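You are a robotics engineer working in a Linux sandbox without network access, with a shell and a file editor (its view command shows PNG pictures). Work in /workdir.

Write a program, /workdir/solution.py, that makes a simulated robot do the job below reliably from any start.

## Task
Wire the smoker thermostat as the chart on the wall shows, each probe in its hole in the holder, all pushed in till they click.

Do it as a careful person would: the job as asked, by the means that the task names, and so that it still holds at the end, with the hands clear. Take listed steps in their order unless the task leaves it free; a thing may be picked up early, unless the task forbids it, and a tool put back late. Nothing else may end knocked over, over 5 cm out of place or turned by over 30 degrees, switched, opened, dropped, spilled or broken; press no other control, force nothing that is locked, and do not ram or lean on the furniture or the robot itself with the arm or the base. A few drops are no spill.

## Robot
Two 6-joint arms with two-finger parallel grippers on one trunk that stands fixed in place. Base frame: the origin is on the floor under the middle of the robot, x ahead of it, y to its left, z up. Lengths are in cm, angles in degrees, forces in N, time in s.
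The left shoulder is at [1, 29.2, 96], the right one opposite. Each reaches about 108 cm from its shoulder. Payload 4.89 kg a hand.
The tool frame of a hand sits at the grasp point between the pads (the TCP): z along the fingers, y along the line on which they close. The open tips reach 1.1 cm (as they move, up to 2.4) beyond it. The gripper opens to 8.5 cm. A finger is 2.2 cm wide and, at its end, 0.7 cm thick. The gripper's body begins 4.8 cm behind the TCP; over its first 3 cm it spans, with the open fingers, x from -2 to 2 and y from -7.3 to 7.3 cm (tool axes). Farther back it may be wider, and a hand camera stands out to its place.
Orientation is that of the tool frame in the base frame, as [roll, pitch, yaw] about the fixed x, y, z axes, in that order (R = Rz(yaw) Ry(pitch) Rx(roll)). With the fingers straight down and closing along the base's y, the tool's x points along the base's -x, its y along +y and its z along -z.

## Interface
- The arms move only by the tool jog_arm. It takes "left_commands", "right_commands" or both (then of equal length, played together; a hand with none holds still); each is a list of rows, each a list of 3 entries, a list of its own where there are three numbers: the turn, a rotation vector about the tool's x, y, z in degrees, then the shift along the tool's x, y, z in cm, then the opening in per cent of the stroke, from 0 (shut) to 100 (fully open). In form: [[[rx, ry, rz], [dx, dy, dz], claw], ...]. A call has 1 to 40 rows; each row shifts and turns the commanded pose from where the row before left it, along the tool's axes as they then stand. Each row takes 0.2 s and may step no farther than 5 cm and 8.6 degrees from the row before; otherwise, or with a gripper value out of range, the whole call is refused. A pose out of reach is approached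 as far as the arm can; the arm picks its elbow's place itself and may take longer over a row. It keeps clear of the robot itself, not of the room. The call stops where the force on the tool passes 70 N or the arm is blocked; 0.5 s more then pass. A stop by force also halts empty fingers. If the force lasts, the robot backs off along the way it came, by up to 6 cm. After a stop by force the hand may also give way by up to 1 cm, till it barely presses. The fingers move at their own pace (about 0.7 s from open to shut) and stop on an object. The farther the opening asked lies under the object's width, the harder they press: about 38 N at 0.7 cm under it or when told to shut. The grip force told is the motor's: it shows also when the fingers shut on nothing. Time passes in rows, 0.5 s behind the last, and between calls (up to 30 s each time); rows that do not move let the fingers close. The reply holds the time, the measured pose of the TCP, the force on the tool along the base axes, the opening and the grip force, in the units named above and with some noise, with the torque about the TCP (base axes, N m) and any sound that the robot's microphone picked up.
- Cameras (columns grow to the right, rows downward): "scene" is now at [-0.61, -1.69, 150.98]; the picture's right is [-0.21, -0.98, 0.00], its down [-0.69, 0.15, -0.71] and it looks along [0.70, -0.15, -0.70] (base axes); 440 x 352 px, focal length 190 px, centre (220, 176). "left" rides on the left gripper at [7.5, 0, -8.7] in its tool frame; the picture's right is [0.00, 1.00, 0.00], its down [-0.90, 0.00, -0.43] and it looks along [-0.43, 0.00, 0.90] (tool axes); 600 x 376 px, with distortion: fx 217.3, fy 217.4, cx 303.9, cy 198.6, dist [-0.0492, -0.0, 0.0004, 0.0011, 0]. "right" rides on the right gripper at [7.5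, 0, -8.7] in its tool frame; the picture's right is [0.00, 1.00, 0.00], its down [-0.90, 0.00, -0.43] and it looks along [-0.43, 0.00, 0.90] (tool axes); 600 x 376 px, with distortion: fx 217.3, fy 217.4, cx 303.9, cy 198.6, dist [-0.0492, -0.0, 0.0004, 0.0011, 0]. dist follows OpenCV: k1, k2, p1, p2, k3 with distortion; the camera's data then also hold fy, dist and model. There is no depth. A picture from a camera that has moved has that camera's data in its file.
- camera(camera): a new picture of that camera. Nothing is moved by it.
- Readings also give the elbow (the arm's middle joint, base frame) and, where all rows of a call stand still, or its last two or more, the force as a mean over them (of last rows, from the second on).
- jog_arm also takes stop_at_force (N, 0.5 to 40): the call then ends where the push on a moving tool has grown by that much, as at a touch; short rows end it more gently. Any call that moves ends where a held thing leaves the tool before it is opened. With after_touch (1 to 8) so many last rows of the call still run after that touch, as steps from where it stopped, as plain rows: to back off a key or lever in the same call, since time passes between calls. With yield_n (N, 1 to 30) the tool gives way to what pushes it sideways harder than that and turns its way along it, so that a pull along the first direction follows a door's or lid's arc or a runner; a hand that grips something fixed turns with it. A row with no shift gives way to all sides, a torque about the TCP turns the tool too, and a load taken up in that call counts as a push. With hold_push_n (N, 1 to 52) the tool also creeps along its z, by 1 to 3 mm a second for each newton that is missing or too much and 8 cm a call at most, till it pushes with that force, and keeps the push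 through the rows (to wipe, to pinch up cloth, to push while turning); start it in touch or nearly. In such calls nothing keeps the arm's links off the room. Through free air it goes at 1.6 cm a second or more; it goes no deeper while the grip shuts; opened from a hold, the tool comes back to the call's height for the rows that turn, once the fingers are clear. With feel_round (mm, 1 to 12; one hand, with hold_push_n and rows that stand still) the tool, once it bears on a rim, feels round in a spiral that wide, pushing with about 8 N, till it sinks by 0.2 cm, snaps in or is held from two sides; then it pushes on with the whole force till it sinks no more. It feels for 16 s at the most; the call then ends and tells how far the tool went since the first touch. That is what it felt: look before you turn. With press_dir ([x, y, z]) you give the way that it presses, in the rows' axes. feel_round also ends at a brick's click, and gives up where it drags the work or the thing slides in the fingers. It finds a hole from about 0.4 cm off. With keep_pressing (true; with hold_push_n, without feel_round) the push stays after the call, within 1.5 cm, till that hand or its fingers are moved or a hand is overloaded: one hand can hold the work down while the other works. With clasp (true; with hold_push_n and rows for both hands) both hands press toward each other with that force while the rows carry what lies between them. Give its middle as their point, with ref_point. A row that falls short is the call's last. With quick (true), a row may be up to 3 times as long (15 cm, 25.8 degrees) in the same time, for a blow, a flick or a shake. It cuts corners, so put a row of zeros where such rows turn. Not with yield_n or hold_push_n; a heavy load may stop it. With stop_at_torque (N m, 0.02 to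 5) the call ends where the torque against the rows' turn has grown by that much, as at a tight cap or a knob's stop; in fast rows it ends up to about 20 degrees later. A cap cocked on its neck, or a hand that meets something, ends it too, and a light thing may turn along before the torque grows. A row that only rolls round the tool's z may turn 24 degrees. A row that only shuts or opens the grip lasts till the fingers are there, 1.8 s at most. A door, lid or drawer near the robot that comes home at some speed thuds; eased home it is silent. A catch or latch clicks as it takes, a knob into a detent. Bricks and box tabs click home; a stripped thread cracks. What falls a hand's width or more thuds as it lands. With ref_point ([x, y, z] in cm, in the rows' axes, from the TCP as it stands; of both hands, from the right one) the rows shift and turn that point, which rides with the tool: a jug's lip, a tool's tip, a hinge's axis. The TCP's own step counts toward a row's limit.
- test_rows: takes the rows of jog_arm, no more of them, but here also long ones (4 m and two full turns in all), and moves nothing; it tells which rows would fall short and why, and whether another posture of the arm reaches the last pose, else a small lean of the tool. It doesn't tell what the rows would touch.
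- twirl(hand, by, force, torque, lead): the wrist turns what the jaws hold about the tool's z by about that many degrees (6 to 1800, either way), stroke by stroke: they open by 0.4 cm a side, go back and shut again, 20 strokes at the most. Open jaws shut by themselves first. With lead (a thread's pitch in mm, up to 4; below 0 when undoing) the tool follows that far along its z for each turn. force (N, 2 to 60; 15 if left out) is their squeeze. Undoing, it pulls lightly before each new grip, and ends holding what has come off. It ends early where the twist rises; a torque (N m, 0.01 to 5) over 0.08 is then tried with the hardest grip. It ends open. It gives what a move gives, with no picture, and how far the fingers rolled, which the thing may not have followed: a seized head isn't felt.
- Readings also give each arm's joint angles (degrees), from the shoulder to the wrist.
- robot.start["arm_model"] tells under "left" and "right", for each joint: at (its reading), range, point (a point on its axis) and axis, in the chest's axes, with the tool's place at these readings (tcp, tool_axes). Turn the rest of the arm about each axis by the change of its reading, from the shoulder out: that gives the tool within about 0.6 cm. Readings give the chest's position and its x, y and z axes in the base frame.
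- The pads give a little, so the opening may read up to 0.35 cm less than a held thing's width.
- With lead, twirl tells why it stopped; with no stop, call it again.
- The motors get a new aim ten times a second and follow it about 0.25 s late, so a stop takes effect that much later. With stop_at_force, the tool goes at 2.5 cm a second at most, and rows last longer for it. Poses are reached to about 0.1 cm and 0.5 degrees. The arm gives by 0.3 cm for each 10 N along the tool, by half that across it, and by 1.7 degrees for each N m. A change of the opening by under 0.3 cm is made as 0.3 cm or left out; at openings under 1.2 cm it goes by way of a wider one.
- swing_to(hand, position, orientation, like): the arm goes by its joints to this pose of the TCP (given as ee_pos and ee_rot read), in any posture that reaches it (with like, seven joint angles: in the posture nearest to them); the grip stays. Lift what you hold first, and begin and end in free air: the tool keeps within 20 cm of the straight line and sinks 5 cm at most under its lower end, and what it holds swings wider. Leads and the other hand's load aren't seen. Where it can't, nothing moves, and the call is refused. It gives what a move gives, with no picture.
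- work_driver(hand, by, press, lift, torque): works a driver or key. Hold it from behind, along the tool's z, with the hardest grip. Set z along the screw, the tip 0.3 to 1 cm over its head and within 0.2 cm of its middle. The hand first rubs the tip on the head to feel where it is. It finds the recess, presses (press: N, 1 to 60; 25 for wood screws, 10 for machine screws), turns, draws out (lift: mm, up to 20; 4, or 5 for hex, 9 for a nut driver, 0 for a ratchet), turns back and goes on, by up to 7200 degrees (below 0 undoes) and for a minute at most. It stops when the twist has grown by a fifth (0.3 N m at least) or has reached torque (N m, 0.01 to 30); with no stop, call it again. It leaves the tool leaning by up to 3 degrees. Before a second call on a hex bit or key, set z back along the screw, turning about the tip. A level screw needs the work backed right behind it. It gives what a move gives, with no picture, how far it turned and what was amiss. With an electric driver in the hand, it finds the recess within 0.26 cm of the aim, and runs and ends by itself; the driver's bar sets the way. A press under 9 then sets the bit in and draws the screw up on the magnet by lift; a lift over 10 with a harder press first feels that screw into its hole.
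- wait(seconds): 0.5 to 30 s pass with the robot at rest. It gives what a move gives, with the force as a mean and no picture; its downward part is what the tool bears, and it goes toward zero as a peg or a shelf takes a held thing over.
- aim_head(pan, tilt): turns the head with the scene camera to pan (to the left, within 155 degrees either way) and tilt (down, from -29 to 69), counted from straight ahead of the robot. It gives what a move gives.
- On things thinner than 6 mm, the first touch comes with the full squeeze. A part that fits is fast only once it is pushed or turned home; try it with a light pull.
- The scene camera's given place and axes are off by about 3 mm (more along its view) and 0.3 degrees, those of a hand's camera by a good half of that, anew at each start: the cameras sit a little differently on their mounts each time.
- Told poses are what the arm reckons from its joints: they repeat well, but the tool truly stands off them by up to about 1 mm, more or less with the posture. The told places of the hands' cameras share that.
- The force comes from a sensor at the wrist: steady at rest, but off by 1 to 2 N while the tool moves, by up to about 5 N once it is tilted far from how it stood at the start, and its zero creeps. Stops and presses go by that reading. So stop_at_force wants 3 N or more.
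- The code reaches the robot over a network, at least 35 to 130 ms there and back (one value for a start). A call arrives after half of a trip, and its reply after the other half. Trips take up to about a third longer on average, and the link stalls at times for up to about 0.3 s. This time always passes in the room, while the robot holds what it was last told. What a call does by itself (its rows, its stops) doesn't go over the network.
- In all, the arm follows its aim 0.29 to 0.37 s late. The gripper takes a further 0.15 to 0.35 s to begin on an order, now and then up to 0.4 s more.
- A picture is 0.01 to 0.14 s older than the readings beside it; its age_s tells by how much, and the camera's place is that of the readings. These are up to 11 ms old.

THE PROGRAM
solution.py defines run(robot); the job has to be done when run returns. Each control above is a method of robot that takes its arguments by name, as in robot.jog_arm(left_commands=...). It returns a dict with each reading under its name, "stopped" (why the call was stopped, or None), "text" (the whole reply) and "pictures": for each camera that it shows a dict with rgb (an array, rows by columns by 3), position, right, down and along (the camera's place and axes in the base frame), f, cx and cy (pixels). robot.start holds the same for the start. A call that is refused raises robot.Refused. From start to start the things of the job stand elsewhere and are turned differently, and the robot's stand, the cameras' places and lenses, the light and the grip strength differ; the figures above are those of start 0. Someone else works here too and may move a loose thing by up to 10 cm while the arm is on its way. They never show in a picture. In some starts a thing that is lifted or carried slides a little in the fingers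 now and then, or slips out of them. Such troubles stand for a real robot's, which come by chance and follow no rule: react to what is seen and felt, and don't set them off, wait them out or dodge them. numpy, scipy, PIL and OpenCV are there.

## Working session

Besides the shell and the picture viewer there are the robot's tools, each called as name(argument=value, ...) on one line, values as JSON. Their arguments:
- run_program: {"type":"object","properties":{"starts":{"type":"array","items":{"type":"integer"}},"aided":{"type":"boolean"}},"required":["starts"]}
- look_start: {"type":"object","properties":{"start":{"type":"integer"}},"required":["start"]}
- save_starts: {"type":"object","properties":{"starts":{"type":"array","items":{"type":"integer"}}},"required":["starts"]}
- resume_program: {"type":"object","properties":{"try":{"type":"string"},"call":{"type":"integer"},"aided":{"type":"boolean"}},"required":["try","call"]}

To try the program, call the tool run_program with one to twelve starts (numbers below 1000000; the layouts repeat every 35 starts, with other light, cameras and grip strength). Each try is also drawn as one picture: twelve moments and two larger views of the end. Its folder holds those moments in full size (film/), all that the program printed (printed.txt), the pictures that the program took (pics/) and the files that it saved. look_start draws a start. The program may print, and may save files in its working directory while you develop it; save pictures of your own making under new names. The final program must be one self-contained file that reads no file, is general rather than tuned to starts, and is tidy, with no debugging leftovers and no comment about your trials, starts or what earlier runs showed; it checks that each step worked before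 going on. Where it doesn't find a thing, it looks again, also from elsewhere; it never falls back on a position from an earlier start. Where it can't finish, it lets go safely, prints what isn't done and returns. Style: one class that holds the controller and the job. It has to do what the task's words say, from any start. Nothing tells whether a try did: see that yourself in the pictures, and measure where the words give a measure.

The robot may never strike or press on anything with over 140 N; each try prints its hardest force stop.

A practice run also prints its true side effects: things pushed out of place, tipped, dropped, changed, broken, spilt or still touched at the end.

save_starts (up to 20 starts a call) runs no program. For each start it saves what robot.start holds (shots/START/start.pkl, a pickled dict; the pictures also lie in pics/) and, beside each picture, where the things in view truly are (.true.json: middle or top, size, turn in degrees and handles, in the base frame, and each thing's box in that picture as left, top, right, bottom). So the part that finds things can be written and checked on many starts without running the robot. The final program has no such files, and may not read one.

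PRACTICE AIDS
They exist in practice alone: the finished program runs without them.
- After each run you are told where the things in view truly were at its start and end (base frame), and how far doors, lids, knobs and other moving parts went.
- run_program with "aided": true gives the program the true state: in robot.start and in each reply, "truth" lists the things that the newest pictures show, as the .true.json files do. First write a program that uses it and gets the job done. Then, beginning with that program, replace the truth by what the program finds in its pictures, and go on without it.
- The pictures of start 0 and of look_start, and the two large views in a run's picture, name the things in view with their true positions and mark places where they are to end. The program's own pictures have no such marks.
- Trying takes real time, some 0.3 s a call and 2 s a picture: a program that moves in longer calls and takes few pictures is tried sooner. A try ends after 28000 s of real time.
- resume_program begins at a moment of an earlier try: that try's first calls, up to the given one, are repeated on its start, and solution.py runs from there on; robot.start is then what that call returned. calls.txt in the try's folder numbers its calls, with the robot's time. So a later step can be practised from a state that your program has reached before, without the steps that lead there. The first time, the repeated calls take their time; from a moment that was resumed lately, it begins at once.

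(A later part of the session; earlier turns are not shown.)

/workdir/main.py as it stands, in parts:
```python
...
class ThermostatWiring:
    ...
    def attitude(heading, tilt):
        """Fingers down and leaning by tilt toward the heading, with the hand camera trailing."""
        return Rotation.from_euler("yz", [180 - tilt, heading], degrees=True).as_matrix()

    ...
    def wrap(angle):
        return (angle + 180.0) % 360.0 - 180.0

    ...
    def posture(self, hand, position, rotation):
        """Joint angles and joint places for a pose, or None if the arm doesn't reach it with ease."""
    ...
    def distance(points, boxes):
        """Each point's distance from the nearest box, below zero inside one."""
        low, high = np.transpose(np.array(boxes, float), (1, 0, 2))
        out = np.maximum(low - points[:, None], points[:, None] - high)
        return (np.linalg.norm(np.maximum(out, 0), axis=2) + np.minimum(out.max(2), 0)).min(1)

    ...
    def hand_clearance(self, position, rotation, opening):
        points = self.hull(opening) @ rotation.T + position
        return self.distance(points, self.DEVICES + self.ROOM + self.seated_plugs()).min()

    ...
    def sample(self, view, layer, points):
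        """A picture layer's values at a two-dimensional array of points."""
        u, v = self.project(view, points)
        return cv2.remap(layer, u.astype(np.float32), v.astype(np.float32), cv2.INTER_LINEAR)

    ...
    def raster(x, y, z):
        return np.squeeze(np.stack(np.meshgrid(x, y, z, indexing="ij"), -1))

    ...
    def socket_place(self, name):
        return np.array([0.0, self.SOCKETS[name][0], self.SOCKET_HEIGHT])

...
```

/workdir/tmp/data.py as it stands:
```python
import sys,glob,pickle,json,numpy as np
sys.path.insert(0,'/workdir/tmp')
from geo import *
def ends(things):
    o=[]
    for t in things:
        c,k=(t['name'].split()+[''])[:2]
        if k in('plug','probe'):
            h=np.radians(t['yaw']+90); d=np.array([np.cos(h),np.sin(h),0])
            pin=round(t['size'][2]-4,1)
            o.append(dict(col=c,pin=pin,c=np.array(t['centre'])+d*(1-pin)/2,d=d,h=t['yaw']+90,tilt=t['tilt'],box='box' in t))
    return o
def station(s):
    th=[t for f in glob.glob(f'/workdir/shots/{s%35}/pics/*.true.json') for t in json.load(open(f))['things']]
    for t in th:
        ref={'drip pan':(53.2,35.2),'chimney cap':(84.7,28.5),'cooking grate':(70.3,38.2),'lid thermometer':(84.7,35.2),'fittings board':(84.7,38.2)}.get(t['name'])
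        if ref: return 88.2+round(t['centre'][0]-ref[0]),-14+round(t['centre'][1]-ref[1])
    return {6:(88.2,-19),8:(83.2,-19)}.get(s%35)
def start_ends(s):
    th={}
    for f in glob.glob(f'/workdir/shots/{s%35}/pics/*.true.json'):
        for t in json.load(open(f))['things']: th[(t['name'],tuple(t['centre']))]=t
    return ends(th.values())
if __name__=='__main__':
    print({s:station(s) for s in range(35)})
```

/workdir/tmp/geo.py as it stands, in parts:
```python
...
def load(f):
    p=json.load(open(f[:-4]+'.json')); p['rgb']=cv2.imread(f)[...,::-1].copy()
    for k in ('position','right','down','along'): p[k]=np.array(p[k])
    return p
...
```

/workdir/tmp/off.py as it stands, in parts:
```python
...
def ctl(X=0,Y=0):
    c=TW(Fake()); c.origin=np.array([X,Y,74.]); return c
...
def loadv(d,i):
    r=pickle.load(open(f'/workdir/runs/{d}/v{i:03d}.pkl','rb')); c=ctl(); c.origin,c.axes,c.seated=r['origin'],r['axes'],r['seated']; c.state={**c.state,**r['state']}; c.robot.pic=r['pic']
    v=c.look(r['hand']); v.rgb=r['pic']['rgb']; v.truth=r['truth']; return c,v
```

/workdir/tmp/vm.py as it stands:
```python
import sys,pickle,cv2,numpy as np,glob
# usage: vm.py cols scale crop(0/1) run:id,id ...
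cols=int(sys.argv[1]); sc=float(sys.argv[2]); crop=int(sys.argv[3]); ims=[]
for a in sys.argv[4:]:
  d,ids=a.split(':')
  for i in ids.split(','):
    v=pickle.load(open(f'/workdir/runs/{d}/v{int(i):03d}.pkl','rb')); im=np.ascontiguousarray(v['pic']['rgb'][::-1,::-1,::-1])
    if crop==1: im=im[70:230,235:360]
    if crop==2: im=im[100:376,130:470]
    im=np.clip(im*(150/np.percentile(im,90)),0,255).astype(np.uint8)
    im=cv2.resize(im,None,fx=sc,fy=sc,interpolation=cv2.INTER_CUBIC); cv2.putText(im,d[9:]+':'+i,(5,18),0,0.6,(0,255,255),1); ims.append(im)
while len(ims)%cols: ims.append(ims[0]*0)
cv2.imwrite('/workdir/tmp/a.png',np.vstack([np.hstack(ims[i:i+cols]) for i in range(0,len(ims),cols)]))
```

```bash
cd /workdir && cat > tmp/feas.py <<'EOF'
import sys; sys.path[:0]=['/workdir/tmp']
from off import *
def room(c,p,R,hand='right'):
    po=c.posture(hand,p,R)
    if po is None: return np.nan
    pts=po[1]
    links=np.vstack([np.linspace(pts[3],pts[4],12),pts[5:]])
    radii=np.r_[7.0,np.full(10,5.5),10.5,6,6]
    return (c.distance(links,c.ROOM)-radii).min()
if __name__=='__main__':
  c=ctl(); a=c.arms['right']; print(np.array(a['point'])); print(np.array(a['axis'])); print(a['at'],a['range'],a['tcp'])
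  B,F=pickle.load(open('/workdir/tmp/blk.pkl','rb'))
  def r2(pts):
    links=np.vstack([np.linspace(pts[3],pts[4],12),pts[5:]]); radii=np.r_[7.0,np.full(10,5.5),10.5,6,6]
    return (c.distance(links,c.ROOM)-radii).min()
  print('blocked',np.sort([r2(b[4]) for b in B])); print('free',np.sort([r2(b[4]) for b in F])[:60])
  for X,Y in ((88.2,-14),(78.2,-24),(78.2,-14),(88.2,-24)):
    c=ctl(X,Y)
    for h,t in ((0,15),(0,7),(-30,15),(-30,7),(30,7)):
        print(X,Y,'h',h,'t',t)
        for x in (-4,-8,-12,-16,-20):
            print('  x',x,np.round([min(room(c,np.array([x,y,z]),c.attitude(h,t)) for z in (2,16)) for y in (-22,-25,-28,-31,-34,-37)],1))
EOF
python3 tmp/feas.py
```

```text
[[  6.   -42.     0.  ]
 [  7.22 -28.25   0.  ]
 [  7.22 -28.25   0.  ]
 [ -4.15 -40.4   41.25]
 [ 34.88 -43.85  39.95]
 [ 36.   -31.2   39.95]
 [ 45.98 -32.09  29.97]]
[[ 0.    0.    1.  ]
 [ 0.09  1.    0.  ]
 [ 0.    0.    0.  ]
 [ 0.09  1.    0.  ]
 [-0.09 -1.    0.  ]
 [-1.    0.09 -0.  ]
 [ 0.   -0.   -1.  ]]
[-5.06, -13.95, 0.0, 105.85, 91.99, 90.01, -5.04] [[-170.0, 170.0], [-95.0, 112.0], [0.0, 0.0], [2.0, 164.0], [-66.0, 273.0], [-170.0, 170.0], [-175.0, 175.0]] [46.0, -32.09, 15.76]
blocked [-2.82 -2.74 -2.58 -2.56 -2.5  -2.42 -2.28 -2.28 -2.1  -2.08 -1.87 -1.82 -1.77 -1.77 -1.72 -1.69 -1.68 -1.65 -1.57 -1.51 -1.48 -1.46 -1.39 -1.36 -1.32 -1.21 -1.16 -1.15 -1.14 -1.14 -1.13 -1.12 -1.11
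 -1.09 -1.08 -1.08 -1.03 -1.01 -1.   -0.89 -0.8  -0.76 -0.66 -0.63 -0.61 -0.6  -0.55 -0.53 -0.48 -0.47 -0.45 -0.38 -0.06  0.26]
free [-4.1  -4.1  -3.23 -3.16 -3.13 -3.11 -3.03 -2.95 -2.94 -2.84 -2.83 -2.8  -2.77 -2.75 -2.74 -2.68 -2.63 -2.59 -2.59 -2.56 -2.45 -2.36 -2.35 -2.35 -2.33 -2.32 -2.3  -2.3  -2.3  -2.29 -2.28 -2.27 -2.27
 -2.27 -2.26 -2.26 -2.26 -2.26 -2.26 -2.26 -2.26 -2.25 -2.25 -2.25 -2.25 -2.25 -2.24 -2.23 -2.23 -2.22 -2.22 -2.22 -2.22 -2.21 -2.2  -2.19 -2.18 -2.18 -2.18 -2.16]
88.2 -14 h 0 t 15
  x -4 [ 6.3  4.6  2.8  0.9 -1.  -2.8]
  x -8 [ 5.9  4.1  2.2  0.2 -1.9 -3.7]
  x -12 [ 3.1  0.9 -1.1 -2.7 -3.8 -4.8]
  x -16 [ 1.  -1.4 -3.8 -6.  -7.9 -8.5]
  x -20 [  0.2  -2.2  -4.5  -6.9  -9.1 -11.4]
88.2 -14 h 0 t 7
  x -4 [ 6.4  5.   3.1  1.3 -0.6 -2.4]
  x -8 [ 6.4  4.6  2.6  0.7 -1.3 -3.2]
  x -12 [ 5.3  3.3  1.6  0.  -2.  -4. ]
  x -16 [ 2.6  0.3 -1.7 -3.5 -4.7 -5.2]
  x -20 [ 0.7 -1.7 -4.1 -6.5 -8.6 -9.4]
88.2 -14 h -30 t 15
  x -4 [ 7.8  6.4  4.8  2.9  1.  -0.9]
  x -8 [ 7.8  6.4  4.4  2.4  0.5 -1.5]
  x -12 [ 5.9  3.7  1.6 -0.3 -1.9 -2.9]
  x -16 [ 3.9  1.5 -0.9 -3.2 -5.4 -7. ]
  x -20 [ 2.8  0.3 -2.1 -4.5 -6.8 -9.1]
88.2 -14 h -30 t 7
  x -4 [ 7.1  5.8  4.1  2.2  0.4 -1.4]
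  x -8 [ 7.1  5.6  3.7  1.7 -0.2 -2.1]
  x -12 [ 6.5  4.6  2.8  1.1 -1.  -3. ]
  x -16 [ 3.9  1.6 -0.5 -2.4 -3.8 -4.6]
  x -20 [ 2.1 -0.4 -2.8 -5.2 -7.4 -8.8]
88.2 -14 h 30 t 7
  x -4 [ 5.8  4.1  2.3  0.4 -1.4 -3. ]
  x -8 [ 5.7  3.7  1.7 -0.2 -2.1 -3.9]
  x -12 [ 4.6  2.8  1.1 -0.9 -2.9 -4.9]
  x -16 [ 1.7 -0.5 -2.4 -3.8 -4.6 -5.6]
  x -20 [-0.4 -2.8 -5.1 -7.4 -8.8 -9.2]
78.2 -24 h 0 t 15
  x -4 [8.9 7.1 5.5 4.2 3.2 1.4]
  x -8 [ 6.1  4.1  2.2  0.6 -0.7 -1.6]
  x -12 [ 4.1  1.9 -0.3 -2.3 -4.2 -5.6]
  x -16 [ 3.1  0.8 -1.4 -3.6 -5.9 -8.1]
  x -20 [ 3.3  1.2 -0.9 -3.1 -5.2 -7.4]
78.2 -24 h 0 t 7
  x -4 [11.2  9.5  7.7  5.9  4.2  1.9]
  x -8 [8.3 6.4 4.8 3.4 2.3 1.2]
  x -12 [ 5.6  3.5  1.6 -0.1 -1.5 -2.4]
  x -16 [ 3.8  1.6 -0.6 -2.7 -4.7 -6.3]
  x -20 [ 3.1  0.9 -1.3 -3.5 -5.7 -8. ]
78.2 -24 h -30 t 15
  x -4 [11.6  9.7  7.9  6.4  5.1  3.5]
  x -8 [8.8 6.8 4.8 3.  1.4 0.2]
  x -12 [ 6.8  4.5  2.3  0.2 -1.7 -3.4]
  x -16 [ 5.6  3.3  1.  -1.2 -3.5 -5.7]
  x -20 [ 5.5  3.3  1.1 -1.  -3.2 -5.4]
78.2 -24 h -30 t 7
  x -4 [12.2 10.4  8.6  6.8  5.1  3. ]
  x -8 [9.5 7.6 5.9 4.4 3.2 2.2]
  x -12 [ 6.9  4.8  2.8  1.  -0.5 -1.7]
  x -16 [ 5.1  2.8  0.6 -1.5 -3.5 -5.3]
  x -20 [ 4.2  2.  -0.2 -2.5 -4.7 -6.9]
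78.2 -24 h 30 t 7
  x -4 [10.4  8.7  6.9  5.1  3.1  0.6]
  x -8 [7.6 5.9 4.4 3.2 2.2 0.5]
  x -12 [ 4.8  2.9  1.  -0.5 -1.7 -2.3]
  x -16 [ 2.8  0.6 -1.5 -3.5 -5.3 -6.4]
  x -20 [ 2.  -0.2 -2.4 -4.6 -6.8 -9.1]
78.2 -14 h 0 t 15
  x -4 [ 6.4  5.   3.4  1.7 -0.1 -1.8]
  x -8 [ 5.9  4.   2.2  0.9 -0.9 -2.8]
  x -12 [ 3.1  0.9 -1.1 -2.8 -4.1 -4.8]
  x -16 [ 1.2 -1.2 -3.5 -5.7 -7.8 -9. ]
  x -20 [  0.5  -1.7  -3.8  -6.   -8.1 -10.2]
78.2 -14 h 0 t 7
  x -4 [ 6.5  5.2  3.9  2.2  0.5 -1.2]
  x -8 [ 6.5  5.1  3.3  1.5 -0.2 -2. ]
  x -12 [ 5.2  3.2  1.4  0.  -1.1 -3. ]
  x -16 [ 2.6  0.3 -1.7 -3.6 -5.  -5.7]
  x -20 [  0.9  -1.4  -3.7  -6.   -8.2 -10. ]
78.2 -14 h -30 t 15
  x -4 [7.8 6.4 5.1 3.6 1.9 0.1]
  x -8 [ 7.8  6.4  4.7  3.1  1.2 -0.7]
  x -12 [ 6.   3.7  1.6 -0.4 -2.  -3.2]
  x -16 [ 4.   1.6 -0.7 -3.  -5.1 -7. ]
  x -20 [ 3.   0.7 -1.6 -3.8 -6.  -8.1]
78.2 -14 h -30 t 7
  x -4 [ 7.1  5.9  4.6  3.1  1.4 -0.3]
  x -8 [ 7.2  5.9  4.3  2.5  0.7 -1.1]
  x -12 [ 6.5  4.5  2.6  1.1 -0.2 -2. ]
  x -16 [ 3.9  1.7 -0.5 -2.4 -4.  -5. ]
  x -20 [ 2.2 -0.1 -2.5 -4.7 -7.  -9. ]
78.2 -14 h 30 t 7
  x -4 [ 5.9  4.6  3.1  1.4 -0.3 -1.9]
  x -8 [ 5.9  4.3  2.5  0.7 -1.  -2.8]
  x -12 [ 4.5  2.6  1.  -0.2 -2.  -3.7]
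  x -16 [ 1.7 -0.5 -2.4 -4.  -5.1 -5.5]
  x -20 [-0.1 -2.4 -4.7 -6.9 -9.  -9.8]
88.2 -24 h 0 t 15
  x -4 [ 8.9  7.2  5.6  3.9  1.9 -0. ]
  x -8 [ 6.   4.   2.2  0.6 -0.5 -1.3]
  x -12 [ 3.7  1.4 -0.7 -2.7 -4.4 -5.3]
  x -16 [ 2.4  0.  -2.3 -4.7 -7.1 -9.2]
  x -20 [ 2.4  0.1 -2.2 -4.5 -6.8 -9.1]
88.2 -24 h 0 t 7
  x -4 [10.4  8.4  6.5  4.6  2.7  0.9]
  x -8 [ 8.3  6.4  4.8  3.5  1.7 -0.2]
  x -12 [ 5.5  3.4  1.5 -0.2 -1.4 -2.1]
  x -16 [ 3.4  1.1 -1.2 -3.3 -5.1 -6.2]
  x -20 [ 2.3 -0.  -2.4 -4.7 -7.1 -9.5]
88.2 -24 h -30 t 15
  x -4 [11.6  9.7  8.   6.1  4.1  2.2]
  x -8 [8.8 6.7 4.7 2.9 1.4 0.4]
  x -12 [ 6.6  4.2  2.  -0.1 -2.  -3.5]
  x -16 [ 5.1  2.7  0.3 -2.1 -4.4 -6.6]
  x -20 [ 4.7  2.4  0.1 -2.2 -4.5 -6.8]
88.2 -24 h -30 t 7
  x -4 [11.4  9.5  7.6  5.7  3.8  2. ]
  x -8 [9.5 7.6 5.9 4.5 2.7 0.8]
  x -12 [ 6.8  4.6  2.7  0.9 -0.5 -1.4]
  x -16 [ 4.7  2.4  0.1 -2.  -3.9 -5.4]
  x -20 [ 3.6  1.2 -1.2 -3.6 -5.9 -8.3]
88.2 -24 h 30 t 7
  x -4 [ 9.5  7.6  5.7  3.8  2.  -0.3]
  x -8 [ 7.6  5.9  4.5  2.8  0.8 -1. ]
  x -12 [ 4.7  2.7  0.9 -0.5 -1.4 -2.4]
  x -16 [ 2.4  0.1 -2.  -3.9 -5.4 -6. ]
  x -20 [  1.2  -1.1  -3.5  -5.9  -8.2 -10.2]
```

```bash
cd /workdir && cat > tmp/feas2.py <<'EOF'
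import sys; sys.path[:0]=['/workdir/tmp']
from feas import *
for s in range(35):
    X,Y=station(s); c=ctl(X,Y); out=[]
    for e in sorted(start_ends(s),key=lambda e:e['pin']):
        if e['col']!='yellow': continue
        p=e['c']-[X,Y,74]; h=c.wrap(e['h'])
        rs=[]
        for t in (15,7,0,-15):
            R=c.attitude(h,t); rs.append(min(room(c,p-1.7*R[:,2]+[0,0,z],R) for z in (0,13)))
        out.append(f"pin{e['pin']} ({p[0]:5.1f},{p[1]:5.1f}) h{h:4.0f} {np.round(rs,1)}")
    print(s,X,Y,' | '.join(out))
EOF
python3 tmp/feas2.py
```

```text
0 88.2 -14 pin1.4 (  3.0,-26.6) h  12 [3.5 4.  4.3 nan] | pin5.0 (  2.6,-32.0) h  12 [0.2 1.1 1.9 nan]
1 88.2 -14 pin1.4 ( -7.1,-25.0) h  -1 [4.4 4.7 4.9 5.1] | pin5.0 ( -8.6,-30.2) h  -1 [0.5 1.1 1.5 2.3]
2 88.2 -14 pin1.4 ( -5.2,-14.6) h -36 [11.2 10.4  9.7  8. ] | pin5.0 ( -9.4,-17.9) h -36 [9.9 9.1 8.3 6.5]
3 88.2 -14 pin1.4 (-11.8,-19.1) h  -9 [6.1 7.7 7.8 7.3] | pin5.0 (-13.9,-24.1) h  -7 [0.8 2.6 4.7 5. ]
4 88.2 -14 pin1.4 ( -5.0,-20.4) h -25 [8.3 7.7 7.2 5.9] | pin5.0 ( -8.5,-24.5) h -25 [5.9 5.8 5.1 4. ]
5 78.2 -14 pin1.4 (-12.2,-21.9) h -17 [4.5 5.7 6.7 5.9] | pin5.0 (-15.1,-26.4) h -17 [-0.4  0.5  2.2  3.4]
6 88.2 -19 pin1.4 ( -9.6,-17.7) h  -1 [ 7.8  9.8 11.1 11.1] | pin5.0 (-10.6,-23.0) h   3 [2.9 5.3 7.6 8.5]
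7 83.2 -14 pin1.4 ( -8.3,-23.5) h -27 [7.  6.5 5.9 4.6] | pin5.0 (-12.5,-26.6) h -35 [2.7 3.3 3.7 2.1]
8 83.2 -19 pin1.4 (-18.6,-17.8) h  12 [ 3.6  4.7  6.4 11.4] | pin5.0 (-19.1,-23.2) h  12 [-0.4  0.3  1.9  7.3]
9 88.2 -14 pin1.4 ( -4.2,-26.5) h  27 [1.8 3.1 4.3 5.8] | pin5.0 ( -3.2,-31.7) h  27 [-1.4  0.2  1.3  3.5]
10 78.2 -14 pin1.4 ( -7.7,-24.7) h -15 [5.3 5.8 5.5 4.8] | pin5.0 (-10.4,-29.3) h -15 [0.2 2.5 2.7 2.6]
11 88.2 -19 pin1.4 (-12.8,-18.8) h  -8 [ 6.   7.3  9.  10.1] | pin5.0 (-15.0,-23.7) h  -8 [1.2 2.3 4.  6.8]
12 83.2 -14 pin1.4 (-11.7,-24.1) h  33 [-0.3  3.3  5.3  7.2] | pin5.0 (-10.2,-29.3) h  33 [-1.3  0.8  2.3  5. ]
13 88.2 -14 pin1.4 (-11.5,-18.7) h  16 [4.4 7.2 8.  8.7] | pin5.0 (-11.4,-24.1) h  16 [0.6 3.8 5.1 6.4]
14 88.2 -14 pin1.4 ( -9.8,-23.2) h -24 [5.7 6.4 5.8 4.6] | pin5.0 (-13.3,-27.3) h -24 [0.4 1.7 2.8 1.8]
15 88.2 -14 pin1.4 ( -3.4,-27.4) h  32 [1.  2.6 3.8 5.6] | pin5.0 ( -1.9,-32.7) h  32 [-2.  -0.4  1.   3.3]
16 88.2 -14 pin1.4 ( -9.8,-24.3) h  15 [1.8 4.3 5.2 6.3] | pin5.0 ( -9.9,-29.6) h  15 [-1.1  0.8  1.7  3.5]
17 83.2 -19 pin1.4 ( -9.7,-23.5) h  19 [2.1 5.3 7.7 9.7] | pin5.0 ( -9.5,-28.9) h  19 [-0.9  2.7  4.4  6.7]
18 83.2 -14 pin1.4 (-16.2,-17.4) h  -8 [5.5 6.4 7.8 8.2] | pin5.0 (-17.5,-22.7) h  -2 [0.1 1.2 2.9 6.2]
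19 83.2 -19 pin1.4 ( -8.9,-24.6) h  14 [2.2 5.4 7.1 8.9] | pin5.0 ( -9.0,-30.1) h  14 [-0.9  2.6  3.7  5.7]
20 83.2 -14 pin1.4 ( -9.3,-23.3) h -28 [6.5 6.6 6.  4.7] | pin5.0 (-13.1,-27.2) h -28 [1.1 2.1 3.3 2.1]
21 88.2 -14 pin1.4 (  2.4,-26.5) h -14 [5.1 4.8 4.4 nan] | pin5.0 ( -0.2,-31.1) h -14 [2.3 2.1 2.  1.6]
22 88.2 -14 pin1.4 ( -6.9,-23.6) h   6 [4.8 5.3 5.8 6. ] | pin5.0 ( -7.9,-28.9) h   6 [1.  1.8 2.4 3.6]
23 78.2 -14 pin1.4 ( -4.6,-20.6) h -18 [7.9 7.5 7.2 6.3] | pin5.0 ( -7.7,-25.0) h -19 [5.5 5.7 5.4 4.5]Traceback (most recent call last):
  File "/workdir/tmp/feas2.py", line 4, in <module>
    X,Y=station(s); c=ctl(X,Y); out=[]
    ^^^
TypeError: cannot unpack non-iterable NoneType object
```

```bash
cd /workdir && python3 tmp/sum.py 012 008 2>&1 | cut -c1-700; grep -n "look v" runs/013_start0/log.txt | sed -n 18,50p; 
```

```text
Traceback (most recent call last):
  File "/workdir/tmp/sum.py", line 3, in <module>
    L=open(d+'/log.txt').read().split('\n'); out=[]; pokes=0
      ~~~~^^^^^^^^^^^^^^
FileNotFoundError: [Errno 2] No such file or directory: '/workdir/runs/008_start0/log.txt'
136:  look v017 #86 right [-11.41 -28.66   9.72]
155:  look v018 #99 right [-11.99 -10.81  21.03]
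161:  look v019 #101 right [ -2.34 -28.48  20.06]
166:  look v020 #104 right [-11.17 -28.55   9.68]
186:  look v021 #116 right [-11.99 -13.09  21.04]
192:  look v022 #118 right [-0.35 -9.31 19.99]
197:  look v023 #121 right [-8.98 -8.91  9.74]
209:  look v024 #129 right [-4.61 -3.77  8.29]
228:  look v025 #144 right [-12.12 -13.29  20.83]
233:  look v026 #146 right [ -4.2  -12.81  19.94]
239:  look v027 #150 right [-12.84 -12.33   9.71]
251:  look v028 #158 right [ -8.24 -22.72   8.22]
267:  look v029 #168 right [-12.19 -10.88  20.96]
273:  look v030 #170 right [ -3.67 -26.62  20.02]
279:  look v031 #174 right [-12.41 -26.83   9.64]
293:  look v032 #184 right [ -8.17 -14.33   8.21]
307:  look v033 #194 right [-12.14 -10.87  20.92]
312:  look v034 #196 right [ -1.36 -22.8   20.  ]
318:  look v035 #200 right [ -9.84 -22.41   9.66]
330:  look v036 #208 right [-4.54 -7.78  8.2 ]
345:  look v037 #217 right [-12.1   -9.28  20.91]
351:  look v038 #219 right [-5.82  4.42 20.  ]
357:  look v039 #223 right [-14.02   3.66   9.69]
369:  look v040 #231 right [-4.63 -0.11  8.2 ]
382:  look v041 #240 right [-12.17  -9.11  20.87]
387:  look v042 #242 right [-2.98 -3.62 19.99]
393:  look v043 #246 right [-11.07  -4.36   9.72]
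407:  look v044 #256 right [ -8.28 -18.47   8.35]
436:  look v045 #278 right [-11.97  -9.07  20.94]
441:  look v046 #280 right [ -2.65 -17.94  19.98]
446:  look v047 #283 right [-11.69 -17.88   9.68]
471:  look v048 #300 right [-12.06  -9.12  21.12]
476:  look v049 #302 right [ -6.97 -16.86  20.08]
```

```bash
cd /workdir && python3 tmp/sum.py 012 2>&1 | cut -c1-700; python3 tmp/vm.py 3 1.25 2 013_start0:21,25,29,33,37,41,45,46,48
```

```text
012_start0 | blu C(h-35)x1 FLA(h12)x1 | yel A(h-4 s-15)x1 drag#96 snag#102 POI(h-22 s15)x10FAIL#151 put#151 snag#154 PICK#173 drag#185 snag#187 POI(h56 s15)x3 | red PIT(h94)x1 B(h108 s15)x1 | whi BLO(h27)x1 FAN(h25)x1 | bla BAT(h-12)x1 POW(h-66)x1 | insp P P P P == ['all five leads are wired', 'calls 380 pics 62 clock 832.2']
012_start11 | blu FLA(h-20)x1 C(h-45)x1 | yel POI(h-8 e2.5 c)x1 A(h-67)x1 | red B(h-35)x1 put#142 PIT(h42)x1 | whi BLO(h4)x1 FAN(h-8)x1 | bla BAT(h6)x1 POW(h15)x1 | insp P P == ['all five leads are wired', 'calls 276 pics 51 clock 640.3']
012_start17 | blu FLA(h-27)x1 C(h-45)x4 | yel POI(h20)x1 A(h-61)x1 | red PIT(h47)x1 B(h44 s-15 c)x10FAIL#179 put#179 B(h-1 c)x1 | whi BLO(h-6)x1 FAN(h-8)x1 | bla BAT(h4)x10FAIL#300 put#300 BAT(h28)x10FAIL#357 put#357 BAT(h-7)x10FAIL#413 put#413 BAT(h-34)x10FAIL#470 put#470 BAT(h8)x10FAIL#525 put#525 BAT(h-15)x10FAIL#582 put#582 BAT(h-2 e2.5)x10FAIL#640 put#640 BAT(h-27 e4.5)x10FAIL#698 put#698 BAT(h-15 e2.5)x10FAIL#759 put#759 BAT(h-17 s-15)x10FAIL#814 put#814 | insp P | bla APP#845 APP#853 APP#861 APP#870 APP#879 APP#887 BAT(h-18 e2.5)x10FAIL#939 put#939 BAT(h-15)x10FAIL#994 put#994 BAT(h-0 e4.5)x10FAIL#1052 put#1052 APP#1067 | insp P | bla APP#1093 APP#1101 APP#1109 APP#1117 APP#1125 BAT(h
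012_start2 | blu FLA(h-16)x1 snag#58 C(h-27 e2.5)x0FAIL#58 put#58 C(h-20)x1 | yel POI(h-29)x1 APP#119 APP#131 APP#143 APP#156 APP#168 APP#182 APP#195 APP#207 APP#222 APP#234 | red PIT(h59)x1 B(h58 c)x10FAIL#302 put#302 B(h-1 e3.0)x1 | whi BLO(h12)x1 FAN(h-17)x1 | bla BAT(h-7)x1 POW(h-45)x1 | insp P P P | yel snag#462 A(h-51 c)x0FAIL#462 put#462 snag#464 snag#482 A(h-51 c)x0FAIL#482 put#482 snag#484 APP#498 APP#508 APP#518 APP#528 APP#538 APP#549 APP#559 APP#570 | insp P P P P P P P P P | yel APP#654 APP#664 APP#675 APP#685 APP#696 APP#706 APP#716 APP#726 APP#736 APP#746 | insp == ['not done: yellow lead in HOLDER A', 'calls 756 pics 187 clock 1595.0']
012_start23 | blu FLA(h10)x1 C(h-39)x1 | yel A(h-21)x1 drag#94 put#111 snag#112 PICK#131 POI(h-98 e3.0)x10FAIL#183 put#183 snag#206 POI(h58 e3.0 c)x0FAIL#206 put#206 snag#208 POI(h80 s15 c)x10FAIL#260 put#260 snag#261 APP#272 APP#280 APP#288 PICK#302 | red PIT(h-31)x1 B(h-26)x1 | whi BLO(h74)x1 put#376 APP#389 APP#397 FAN(h30 e2.5)x10FAIL#447 put#447 FAN(h61)x1 | bla BAT(h-27)x1 POW(h-17)x1 | insp P P P | yel APP#555 APP#565 APP#575 APP#585 APP#595 APP#605 APP#615 APP#625 APP#635 APP#645 | insp P | yel APP#672 APP#682 APP#692 APP#702 drag#717 snag#719 snag#723 APP#734 APP#745 drag#760 snag#784 POI(h21 e2.5)x0FAIL#784 put#784 POI(h81 e3.0)x1 | insp snag#813 P P P P P P Pgone P P P == ['not do
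012_start5 | blu FLA(h-0)x1 C(h-52)x1 | yel POI(h-16)x1 A(h-75)x1 | red PIT(h19)x1 B(h20 c)x10FAIL#174 put#174 B(h-69 e4.5 c)x10FAIL#234 put#234 B(h-17 s-15 c)x1 | whi BLO(h10)x1 FAN(h-5)x1 | bla BAT(h-14)x1 POW(h-12)x1 | insp P == ['all five leads are wired', 'calls 361 pics 56 clock 825.4']
```

View /workdir/tmp/a.png

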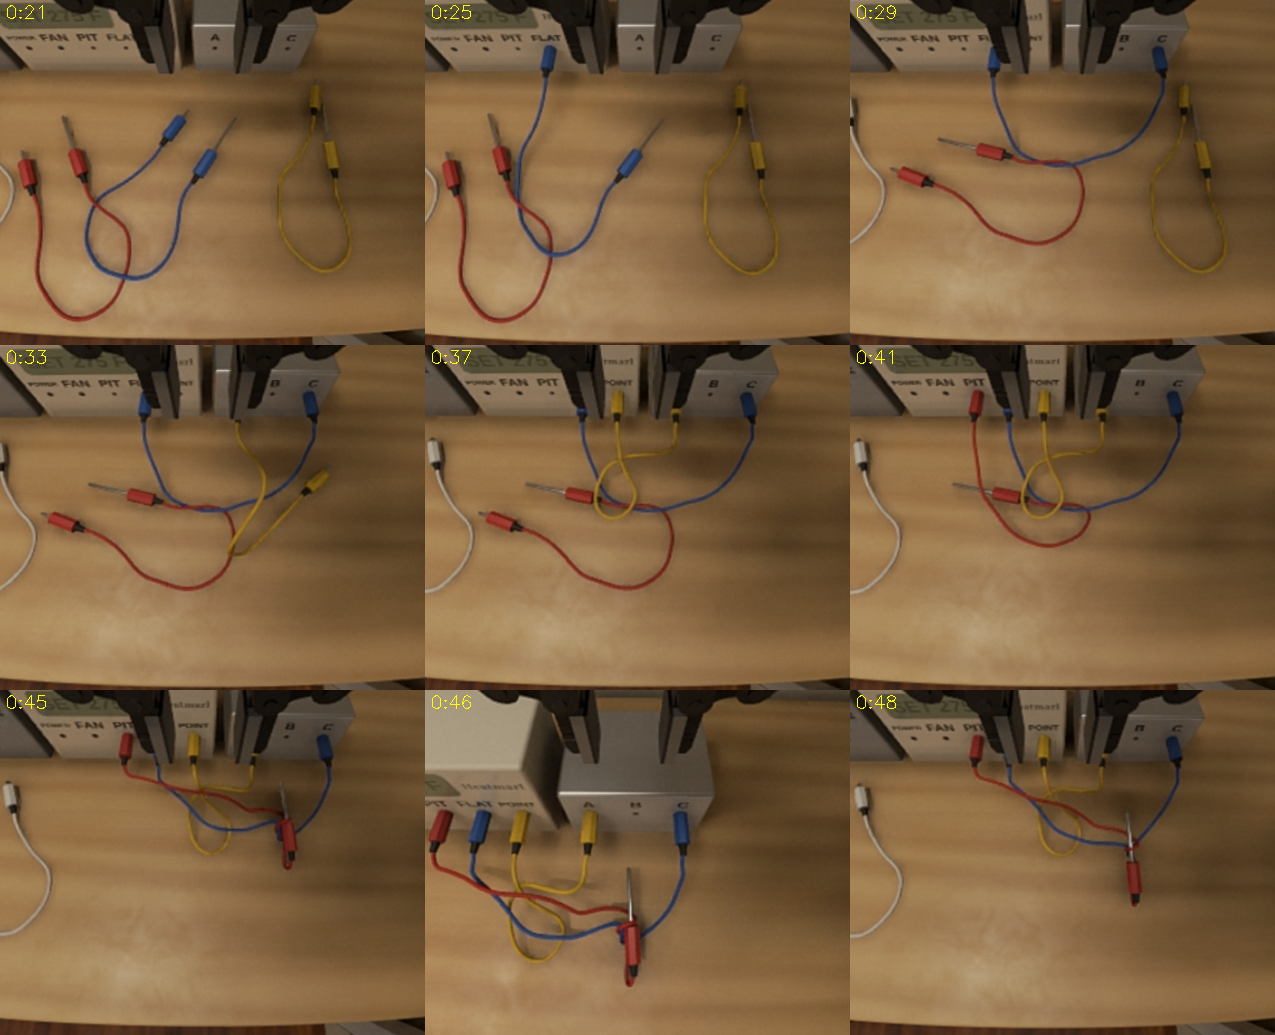

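```bash
cd /workdir && for r in 013_start0 013_start2 013_start7 013_start9 013_start15 013_start17 013_start23 013_start8 013_start12; do echo $r $(grep -A12 "> wire" runs/$r/log.txt | grep "look v" | head -1); done; cat > tmp/init.py <<'EOF'
import sys; sys.path[:0]=['/workdir/tmp']
from off import *
import cv2
ims=[]
for a in sys.argv[1:]:
    d,ids=a.split(':')
    for i in ids.split(','):
        c,v=loadv(d,int(i))
        g=c.raster(np.arange(4,-27,-1/14),np.arange(22,-24,-1/14),0.3)
        im=c.sample(v,v.rgb,g)[...,::-1]
        im=np.clip(im*(170/np.percentile(im,90)),0,255).astype(np.uint8).copy()
        cv2.putText(im,d[9:]+':'+i,(5,18),0,0.6,(0,255,255),1); ims.append(im)
while len(ims)%2: ims.append(ims[0]*0)
cv2.imwrite('/workdir/tmp/a.png',np.vstack([np.hstack(ims[i:i+2]) for i in range(0,len(ims),2)]))
EOF
```

```text
013_start0 look v021 #116 right [-11.99 -13.09 21.04]
013_start2 look v020 #115 right [-12. -13.11 20.98]
013_start7 look v020 #116 right [-12.02 -13.13 20.94]
013_start9 look v016 #60 right [-11.98 -13.23 20.99]
013_start15 look v016 #60 right [-12.09 -13.17 21.06]
013_start17 look v018 #88 right [-12.02 -13.13 21.01]
013_start23 look v020 #115 right [-12.03 -13.1 21.02]
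013_start8 look v020 #115 right [-12.01 -13.05 21.03]
013_start12 look v011 #57 right [-11.99 -13.64 21.32]
```

```bash
cd /workdir && python3 tmp/init.py 013_start2:20 013_start7:20 013_start9:16 013_start17:18 013_start23:20 013_start8:20
```

```text
(no output)
```

View /workdir/tmp/a.png

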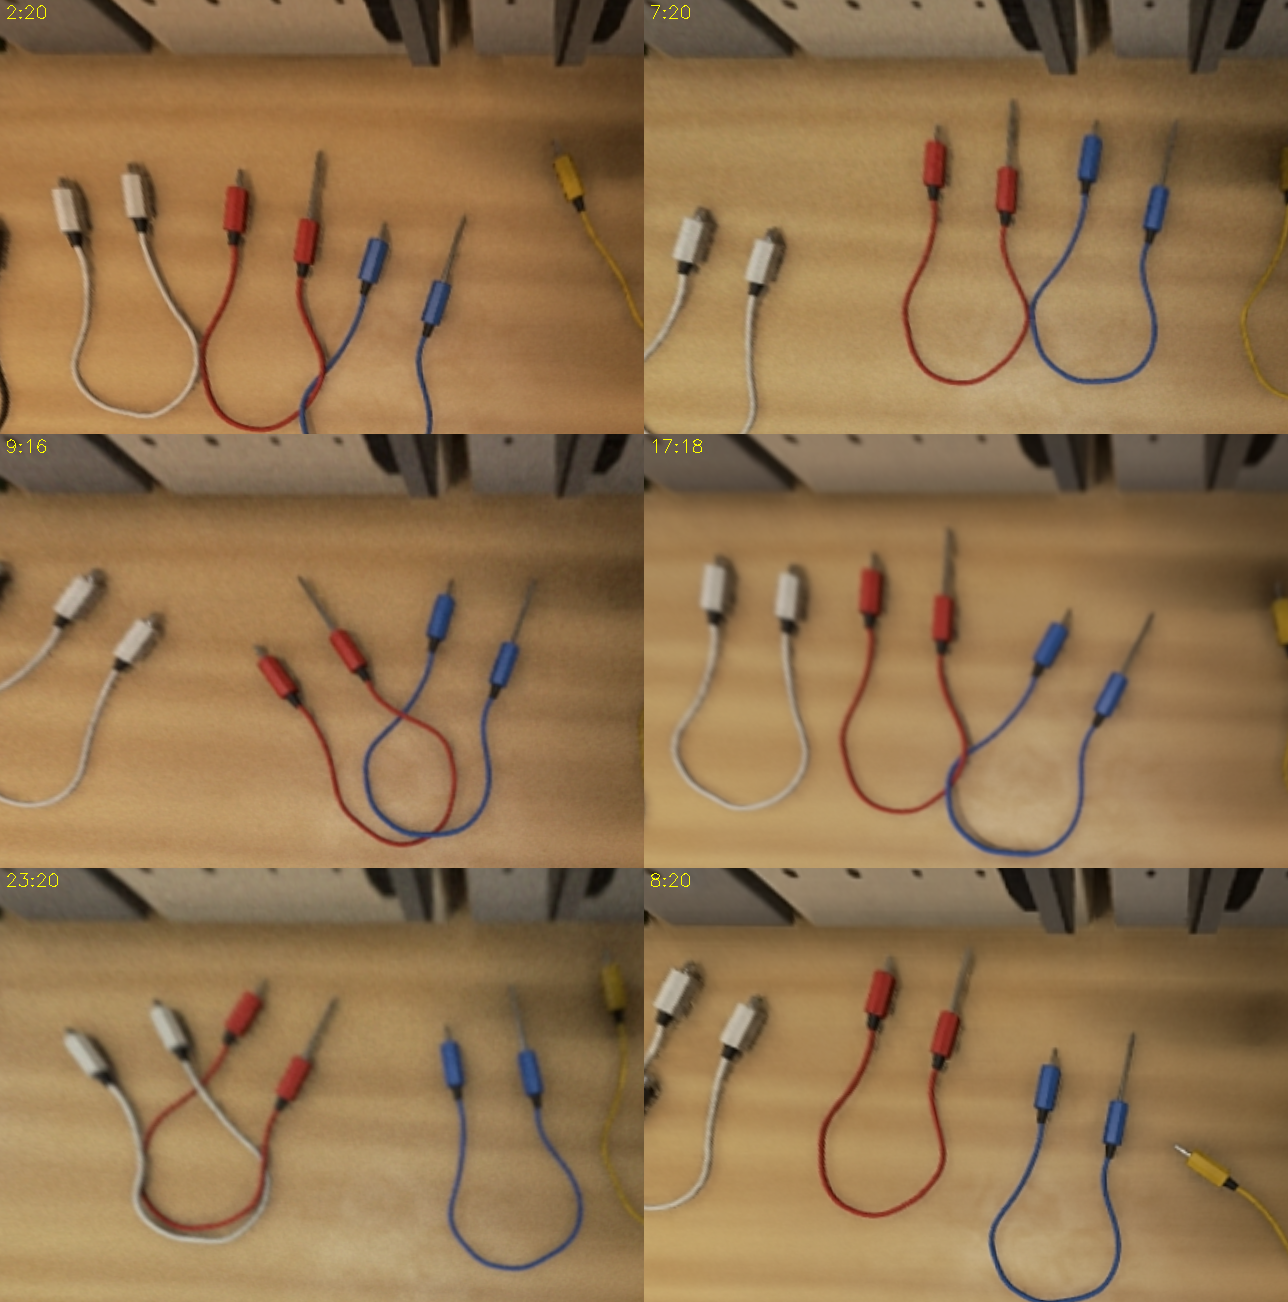

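```bash
cd /workdir && cat > tmp/feas3.py <<'EOF'
import sys,time; sys.path[:0]=['/workdir/tmp']
from off import *
c=ctl(88.2,-14)
B,F=pickle.load(open('/workdir/tmp/blk.pkl','rb'))
for radii in ([7,5.5,5.5,5.5,5.5,5.5,5.5,5.5,6.3,7.3,8.2,8.2],[7,5.2,5.2,5.2,5.2,5.2,5.2,5.2,6.5,7.5,8.2,8.2],[7,5.2,5.2,5.2,5.2,5.2,5.2,5.2,5.2,7.6,8.2,8.2],[7]+[5.5]*10+[10.5]):
    r=np.array([(c.distance(np.linspace(b[4][3],b[4][4],12),c.ROOM)-radii).min() for b in B]); print(radii,np.sort(r)[::-1][:10],r.mean(),r.std())
for box in ((-38,-44),(-37,-43.5),(-36,-43),(-35.5,-43),(-35,-43.5),(-36,-44)):
    for R in (8,):
        r=np.array([(c.distance(np.linspace(b[4][3],b[4][4],12),[((-199,-99,-99),(*box,199))])-np.r_[7,[4.2]*10,R]).min() for b in B]); print(box,R,np.sort(r)[::-1][:6],r.mean(),r.std())
for s in c.SOCKETS:
    o=[]
    for t in (15,8,4,2,0):
        R=c.attitude(0,t); low=c.FINGER_REACH*R[2,2]+1.1*R[2,0]; depth=max((0.68+low-0.06)/R[2,2],1.6)
        o.append(c.hand_clearance(c.socket_place(s)-[1.75,0,0]-depth*R[:,2],R,2.5))
    print(s,np.round(o,2))
t=time.time()
for i in range(50): c.posture('right',np.array([-10,-25.,5]),c.attitude(0,15))
print((time.time()-t)/50)
EOF
python3 tmp/feas3.py
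```

```text
[7, 5.5, 5.5, 5.5, 5.5, 5.5, 5.5, 5.5, 6.3, 7.3, 8.2, 8.2] [0.49 0.46 0.38 0.36 0.36 0.3  0.3  0.27 0.26 0.25] -0.34158758084235713 0.5140236357182826
[7, 5.2, 5.2, 5.2, 5.2, 5.2, 5.2, 5.2, 6.5, 7.5, 8.2, 8.2] [0.38 0.35 0.34 0.3  0.3  0.3  0.26 0.23 0.18 0.16] -0.4153740466592079 0.5198505294833916
[7, 5.2, 5.2, 5.2, 5.2, 5.2, 5.2, 5.2, 5.2, 7.6, 8.2, 8.2] [0.38 0.27 0.27 0.26 0.25 0.24 0.23 0.2  0.18 0.16] -0.46035681470411166 0.5254603124543782
[7, 5.5, 5.5, 5.5, 5.5, 5.5, 5.5, 5.5, 5.5, 5.5, 5.5, 10.5] [ 0.26 -0.06 -0.38 -0.45 -0.47 -0.48 -0.53 -0.55 -0.6  -0.61] -1.3244425352279063 0.6996587169815419
(-38, -44) 8 [2.44 2.19 2.12 2.05 2.02 1.97] 1.1513326703810858 0.6692886301912195
(-37, -43.5) 8 [1.36 1.32 1.01 0.93 0.93 0.89] 0.08443603833455846 0.6684418382741055
(-36, -43) 8 [ 0.53  0.21 -0.08 -0.15 -0.18 -0.18] -0.972774881490796 0.6667619557016903
(-35.5, -43) 8 [ 0.07 -0.21 -0.47 -0.52 -0.54 -0.59] -1.3281818302120822 0.6404003920112308
(-35, -43.5) 8 [-0.17 -0.3  -0.48 -0.48 -0.49 -0.49] -1.2888708640728628 0.5927819039751283
(-36, -44) 8 [0.94 0.79 0.58 0.55 0.54 0.5 ] -0.274097505602153 0.6148428097735907
BATTERY [ 0.6   0.6   0.23  0.02 -0.02]
BLOWER [ 0.6   0.59  0.21  0.02 -0.2 ]
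POWER [ 0.6   0.59  0.21  0.02 -0.2 ]
FAN [ 0.6   0.59  0.21  0.02 -0.2 ]
PIT [ 0.6   0.59  0.21  0.02 -0.2 ]
FLAT [ 0.6   0.59  0.21  0.02 -0.2 ]
POINT [ 0.6   0.59  0.21  0.02 -0.2 ]
HOLDER A [ 0.6   0.59  0.21  0.02 -0.2 ]
HOLDER B [0.6  0.6  0.59 0.47 0.36]
HOLDER C [0.6  0.6  0.59 0.47 0.36]
0.0007013750076293946
```

```bash
cd /workdir && f(){ echo "== $1"; awk -v a=$2 -v b=$3 '{if(match($0,/#[0-9]+/)) n=substr($0,RSTART+1,RLENGTH-1)+0; if(n>=a&&n<=b) print}' runs/$1/log.txt | cut -c1-210; }; f 013_start9 115 140; f 013_start17 124 150
```

```text
== 013_start9
   . #115 t234 r n1 g5.0 p[ -6.6  -26.62   8.18] h1 F[0.7 0.2 0.2] op2.95  
   . #116 t237 r n2 g5.0 p[ -6.52 -26.63   4.28] h1 F[0.5 0.2 0. ] op2.95  
   . #117 t239 r n7 g5.0 p[ -6.5  -26.64   2.71] h1 F[ 0.9 -0.2  0.6] op2.95  
   . #118 t240 r n1 g- p[ -6.51 -26.65   2.71] h2 F[ 0.5 -0.1  0.4] op1.40  
< pick #118 True
> insert #118 grip[right yellow->POINT at [ -6.   -26.64   0.68] h2 skew0 t15 en0.0 covFalse flip0 behind0.0 op3.0 direct1 cost0.0]
   . #119 t244 r n3 g6.0 p[ -6.56 -26.66  11.04] h2 F[0.6 0.1 0.3] op1.40  
   . #120 t252 r n7 g6.0 p[-5.97 -7.61 11.01] h0 F[ 0.5 -0.2  0.3] op1.40  
   . #121 t254 r n2 g6.0 p[-4.58 -7.58  8.23] h-0 F[0.7 0.4 0.1] op1.40  
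  look v027 #122 right [-4.58 -7.58  8.23]
  inhand POINT off [ 0.02  0.05 -0.  ] h 0.0 tilt 90
   . #123 t257 r n18 g9.0 p[-3.76 -7.5   8.21] h-0 F[-1.2 -0.3 -0.6] op1.40 STOP stopped in row 10 (right hand): the force on the tool change 
   . #124 t258 r n1 g30.0 p[-4.48 -7.57  8.24] h-0 F[ 0.6  0.  -0.1] op1.40  
   . #125 t260 r n1 g6.0 p[-4.59 -7.54  7.01] h-0 F[ 1.  -0.1  0. ] op1.40  
   . #126 t263 r n18 g9.0 p[-2.87 -7.52  6.98] h-0 F[ 0.7 -0.2 -0.3] op1.40 STOP stopped in row 15 (right hand): the force on the tool change 
   . #127 t266 r n12 g30.0 p[-1.73 -7.53  7.18] h0 F[-20.4  -1.8   6.4] op1.40  
   . #128 t267 r n1 g- p[-1.76 -7.53  7.17] h0 F[-3.5  0.2  4.4] op1.40  
< push_home #128 None
   . #129 t269 r n1 g30.0 p[-4.44 -7.54  6.98] h0 F[0.4 0.  0.5] op1.40  
   . #130 t270 r n1 g6.0 p[-4.43 -7.18  6.81] h-0 F[ 0.2 -0.4  0.4] op1.40  
   . #131 t274 r n17 g9.0 p[-2.73 -7.2   7.05] h-0 F[ 0.3 -0.1 -0.5] op1.40 STOP stopped in row 17 (right hand): the force on the tool change 
   . #132 t277 r n11 g30.0 p[-1.73 -7.05  6.93] h0 F[-0.6 -0.3  0.1] op0.00 STOP stopped in row 11 (right hand): the held thing left the tool 
< push_home #132 None
   . #133 t279 r n1 g30.0 p[-4.52 -7.11  6.86] h0 F[1.  0.  0.1] op0.00  
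< insert #133 False
   . #134 t280 r n1 g- p[-4.52 -7.11  6.87] h0 F[ 0.6 -0.2  0.4] op3.00  
> search #134 yellow 2
   . #135 t285 r n3 g6.0 p[-6.63 -7.09 15.43] h0 F[0.6 0.  0. ] op3.00  
   . #136 t286 r n3 g- p[-11.97 -10.89  20.97] h0 F[ 0.6 -0.4  0. ] op3.00  
  look v028 #137 right [-11.97 -10.89  20.97]
  found end[yellow [-11.2  -29.31   0.68] h-74 p0 m0.98 pin0.15] true pin5.0 err[-0.07 -0.2  -0.02] dh-1 tilt90
  found end[yellow [-3.61 -7.61  0.68] h29 p0 m0.97 pin0.00] true pin1.4 err[-0.14 -0.28 -0.02] dh1 tilt90
< search #137 (view, (end[yellow [-11.2  -29.31   0.68] h-74 p0 m0.98 pin0.15], end[yellow [-3.61 -7.61  0.68] h29 p0 m0.97 pin0.00]))
< plan #137 grip[right yellow->POINT at [-3.83 -7.73  0.68] h29 skew0 t15 en0.0 cov? flip0 behind0.0 op3.0 direct1 cost0.8]
   . #138 t291 r n13 g- p[-4.95  0.63 20.02] h90 F[ 0.3 -0.3  0.1] op3.00  
  look v029 #139 right [-4.95  0.63 20.02]
  found end[yellow [-3.31 -7.71  0.68] h29 p0 m0.98 pin0.00] true pin1.4 err[ 0.17 -0.38 -0.02] dh1 tilt90
< plan #139 grip[right yellow->POINT at [-3.53 -7.83  0.68] h29 skew0 t15 en0.0 cov? flip0 behind0.0 op3.0 direct1 cost1.2]
   . #140 t295 r n9 g- p[-3.95 -8.12 15.47] h29 F[ 0.1  0.2 -0.2] op3.00  
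== 013_start17
  look v025 #124 right [ -8.24 -22.28   8.21]
  inhand HOLDER C off [-0.13  0.05  0.06] h 0.0 tilt 90
   . #125 t249 r n18 g9.0 p[ -7.35 -22.31   8.14] h0 F[-2.5 -0.7 -0.1] op1.41 STOP stopped in row 10 (right hand): the force on the tool change 
   . #126 t250 r n1 g30.0 p[ -8.17 -22.29   8.18] h-0 F[-0.5 -0.8  0.2] op1.41  
   . #127 t252 r n1 g6.0 p[ -8.29 -22.37   7.16] h0 F[-1.  -0.3  0.7] op1.41  
   . #128 t254 r n18 g9.0 p[ -7.37 -22.3    7.04] h0 F[-2.  -0.9 -0.2] op1.41 STOP stopped in row 9 (right hand): the force on the tool changed 
   . #129 t255 r n1 g30.0 p[ -8.22 -22.33   7.14] h0 F[-0.3 -0.7  0.1] op1.41  
   . #130 t256 r n1 g6.0 p[ -8.25 -22.04   7.1 ] h-0 F[-0.1 -0.9 -0.3] op1.41  
   . #131 t258 r n18 g9.0 p[ -7.35 -22.05   7.03] h-0 F[-2.6 -0.3 -0.2] op1.41 STOP stopped in row 10 (right hand): the force on the tool change 
   . #132 t260 r n1 g30.0 p[ -8.15 -22.05   7.09] h-0 F[-0.6 -0.4 -0.2] op1.41  
   . #133 t260 r n1 g6.0 p[ -8.22 -22.56   7.11] h-0 F[-1.  -0.4  0.8] op1.41  
   . #134 t263 r n18 g9.0 p[ -7.35 -22.6    7.11] h-0 F[-1.  -0.7 -0.2] op1.41 STOP stopped in row 10 (right hand): the force on the tool change 
   . #135 t264 r n1 g30.0 p[ -8.21 -22.59   7.07] h-0 F[ 0.  -0.7 -0.1] op1.41  
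   . #136 t265 r n1 g6.0 p[ -8.21 -22.2    7.27] h-0 F[-0.8  0.  -0.1] op1.41  
   . #137 t268 r n18 g9.0 p[ -7.3  -22.17   7.32] h-0 F[-2.2 -0.1 -0.7] op1.41 STOP stopped in row 11 (right hand): the force on the tool change 
   . #138 t269 r n1 g30.0 p[ -8.24 -22.12   7.32] h0 F[-0.3 -0.5 -0.1] op1.41  
   . #139 t270 r n1 g6.0 p[ -8.19 -22.45   7.33] h0 F[-1.  -0.8  0.3] op1.41  
   . #140 t272 r n18 g9.0 p[ -7.3  -22.47   7.21] h-0 F[-1.8  0.2 -0.1] op1.41 STOP stopped in row 10 (right hand): the force on the tool change 
   . #141 t273 r n1 g30.0 p[ -8.17 -22.52   7.3 ] h-0 F[-0.3 -0.6  0.3] op1.41  
   . #142 t274 r n1 g6.0 p[ -8.3  -22.48   6.85] h-0 F[-0.5 -0.4  0.2] op1.41  
   . #143 t277 r n18 g9.0 p[ -7.28 -22.45   6.82] h0 F[-1.5  0.2  0. ] op1.41 STOP stopped in row 10 (right hand): the force on the tool change 
   . #144 t278 r n1 g30.0 p[ -8.23 -22.43   6.78] h0 F[-0.3 -0.7  0. ] op1.41  
   . #145 t279 r n1 g6.0 p[ -8.28 -22.21   6.79] h0 F[-0.5 -0.9 -0.3] op1.41  
   . #146 t282 r n18 g9.0 p[ -7.23 -22.17   6.79] h0 F[-1.5 -0.2  0.3] op1.41 STOP stopped in row 10 (right hand): the force on the tool change 
   . #147 t283 r n1 g30.0 p[ -8.28 -22.22   6.77] h-0 F[-0.3 -0.5 -0.1] op1.41  
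   . #148 t284 r n1 g6.0 p[ -8.28 -21.79   7.07] h-0 F[-0.7 -0.8 -0.3] op1.41  
   . #149 t286 r n18 g9.0 p[ -7.21 -21.73   7.03] h0 F[-1.5 -0.4 -0.3] op1.41 STOP stopped in row 11 (right hand): the force on the tool change 
   . #150 t288 r n1 g30.0 p[ -8.17 -21.79   7.08] h0 F[-0.3 -0.5 -0.6] op1.41  
```

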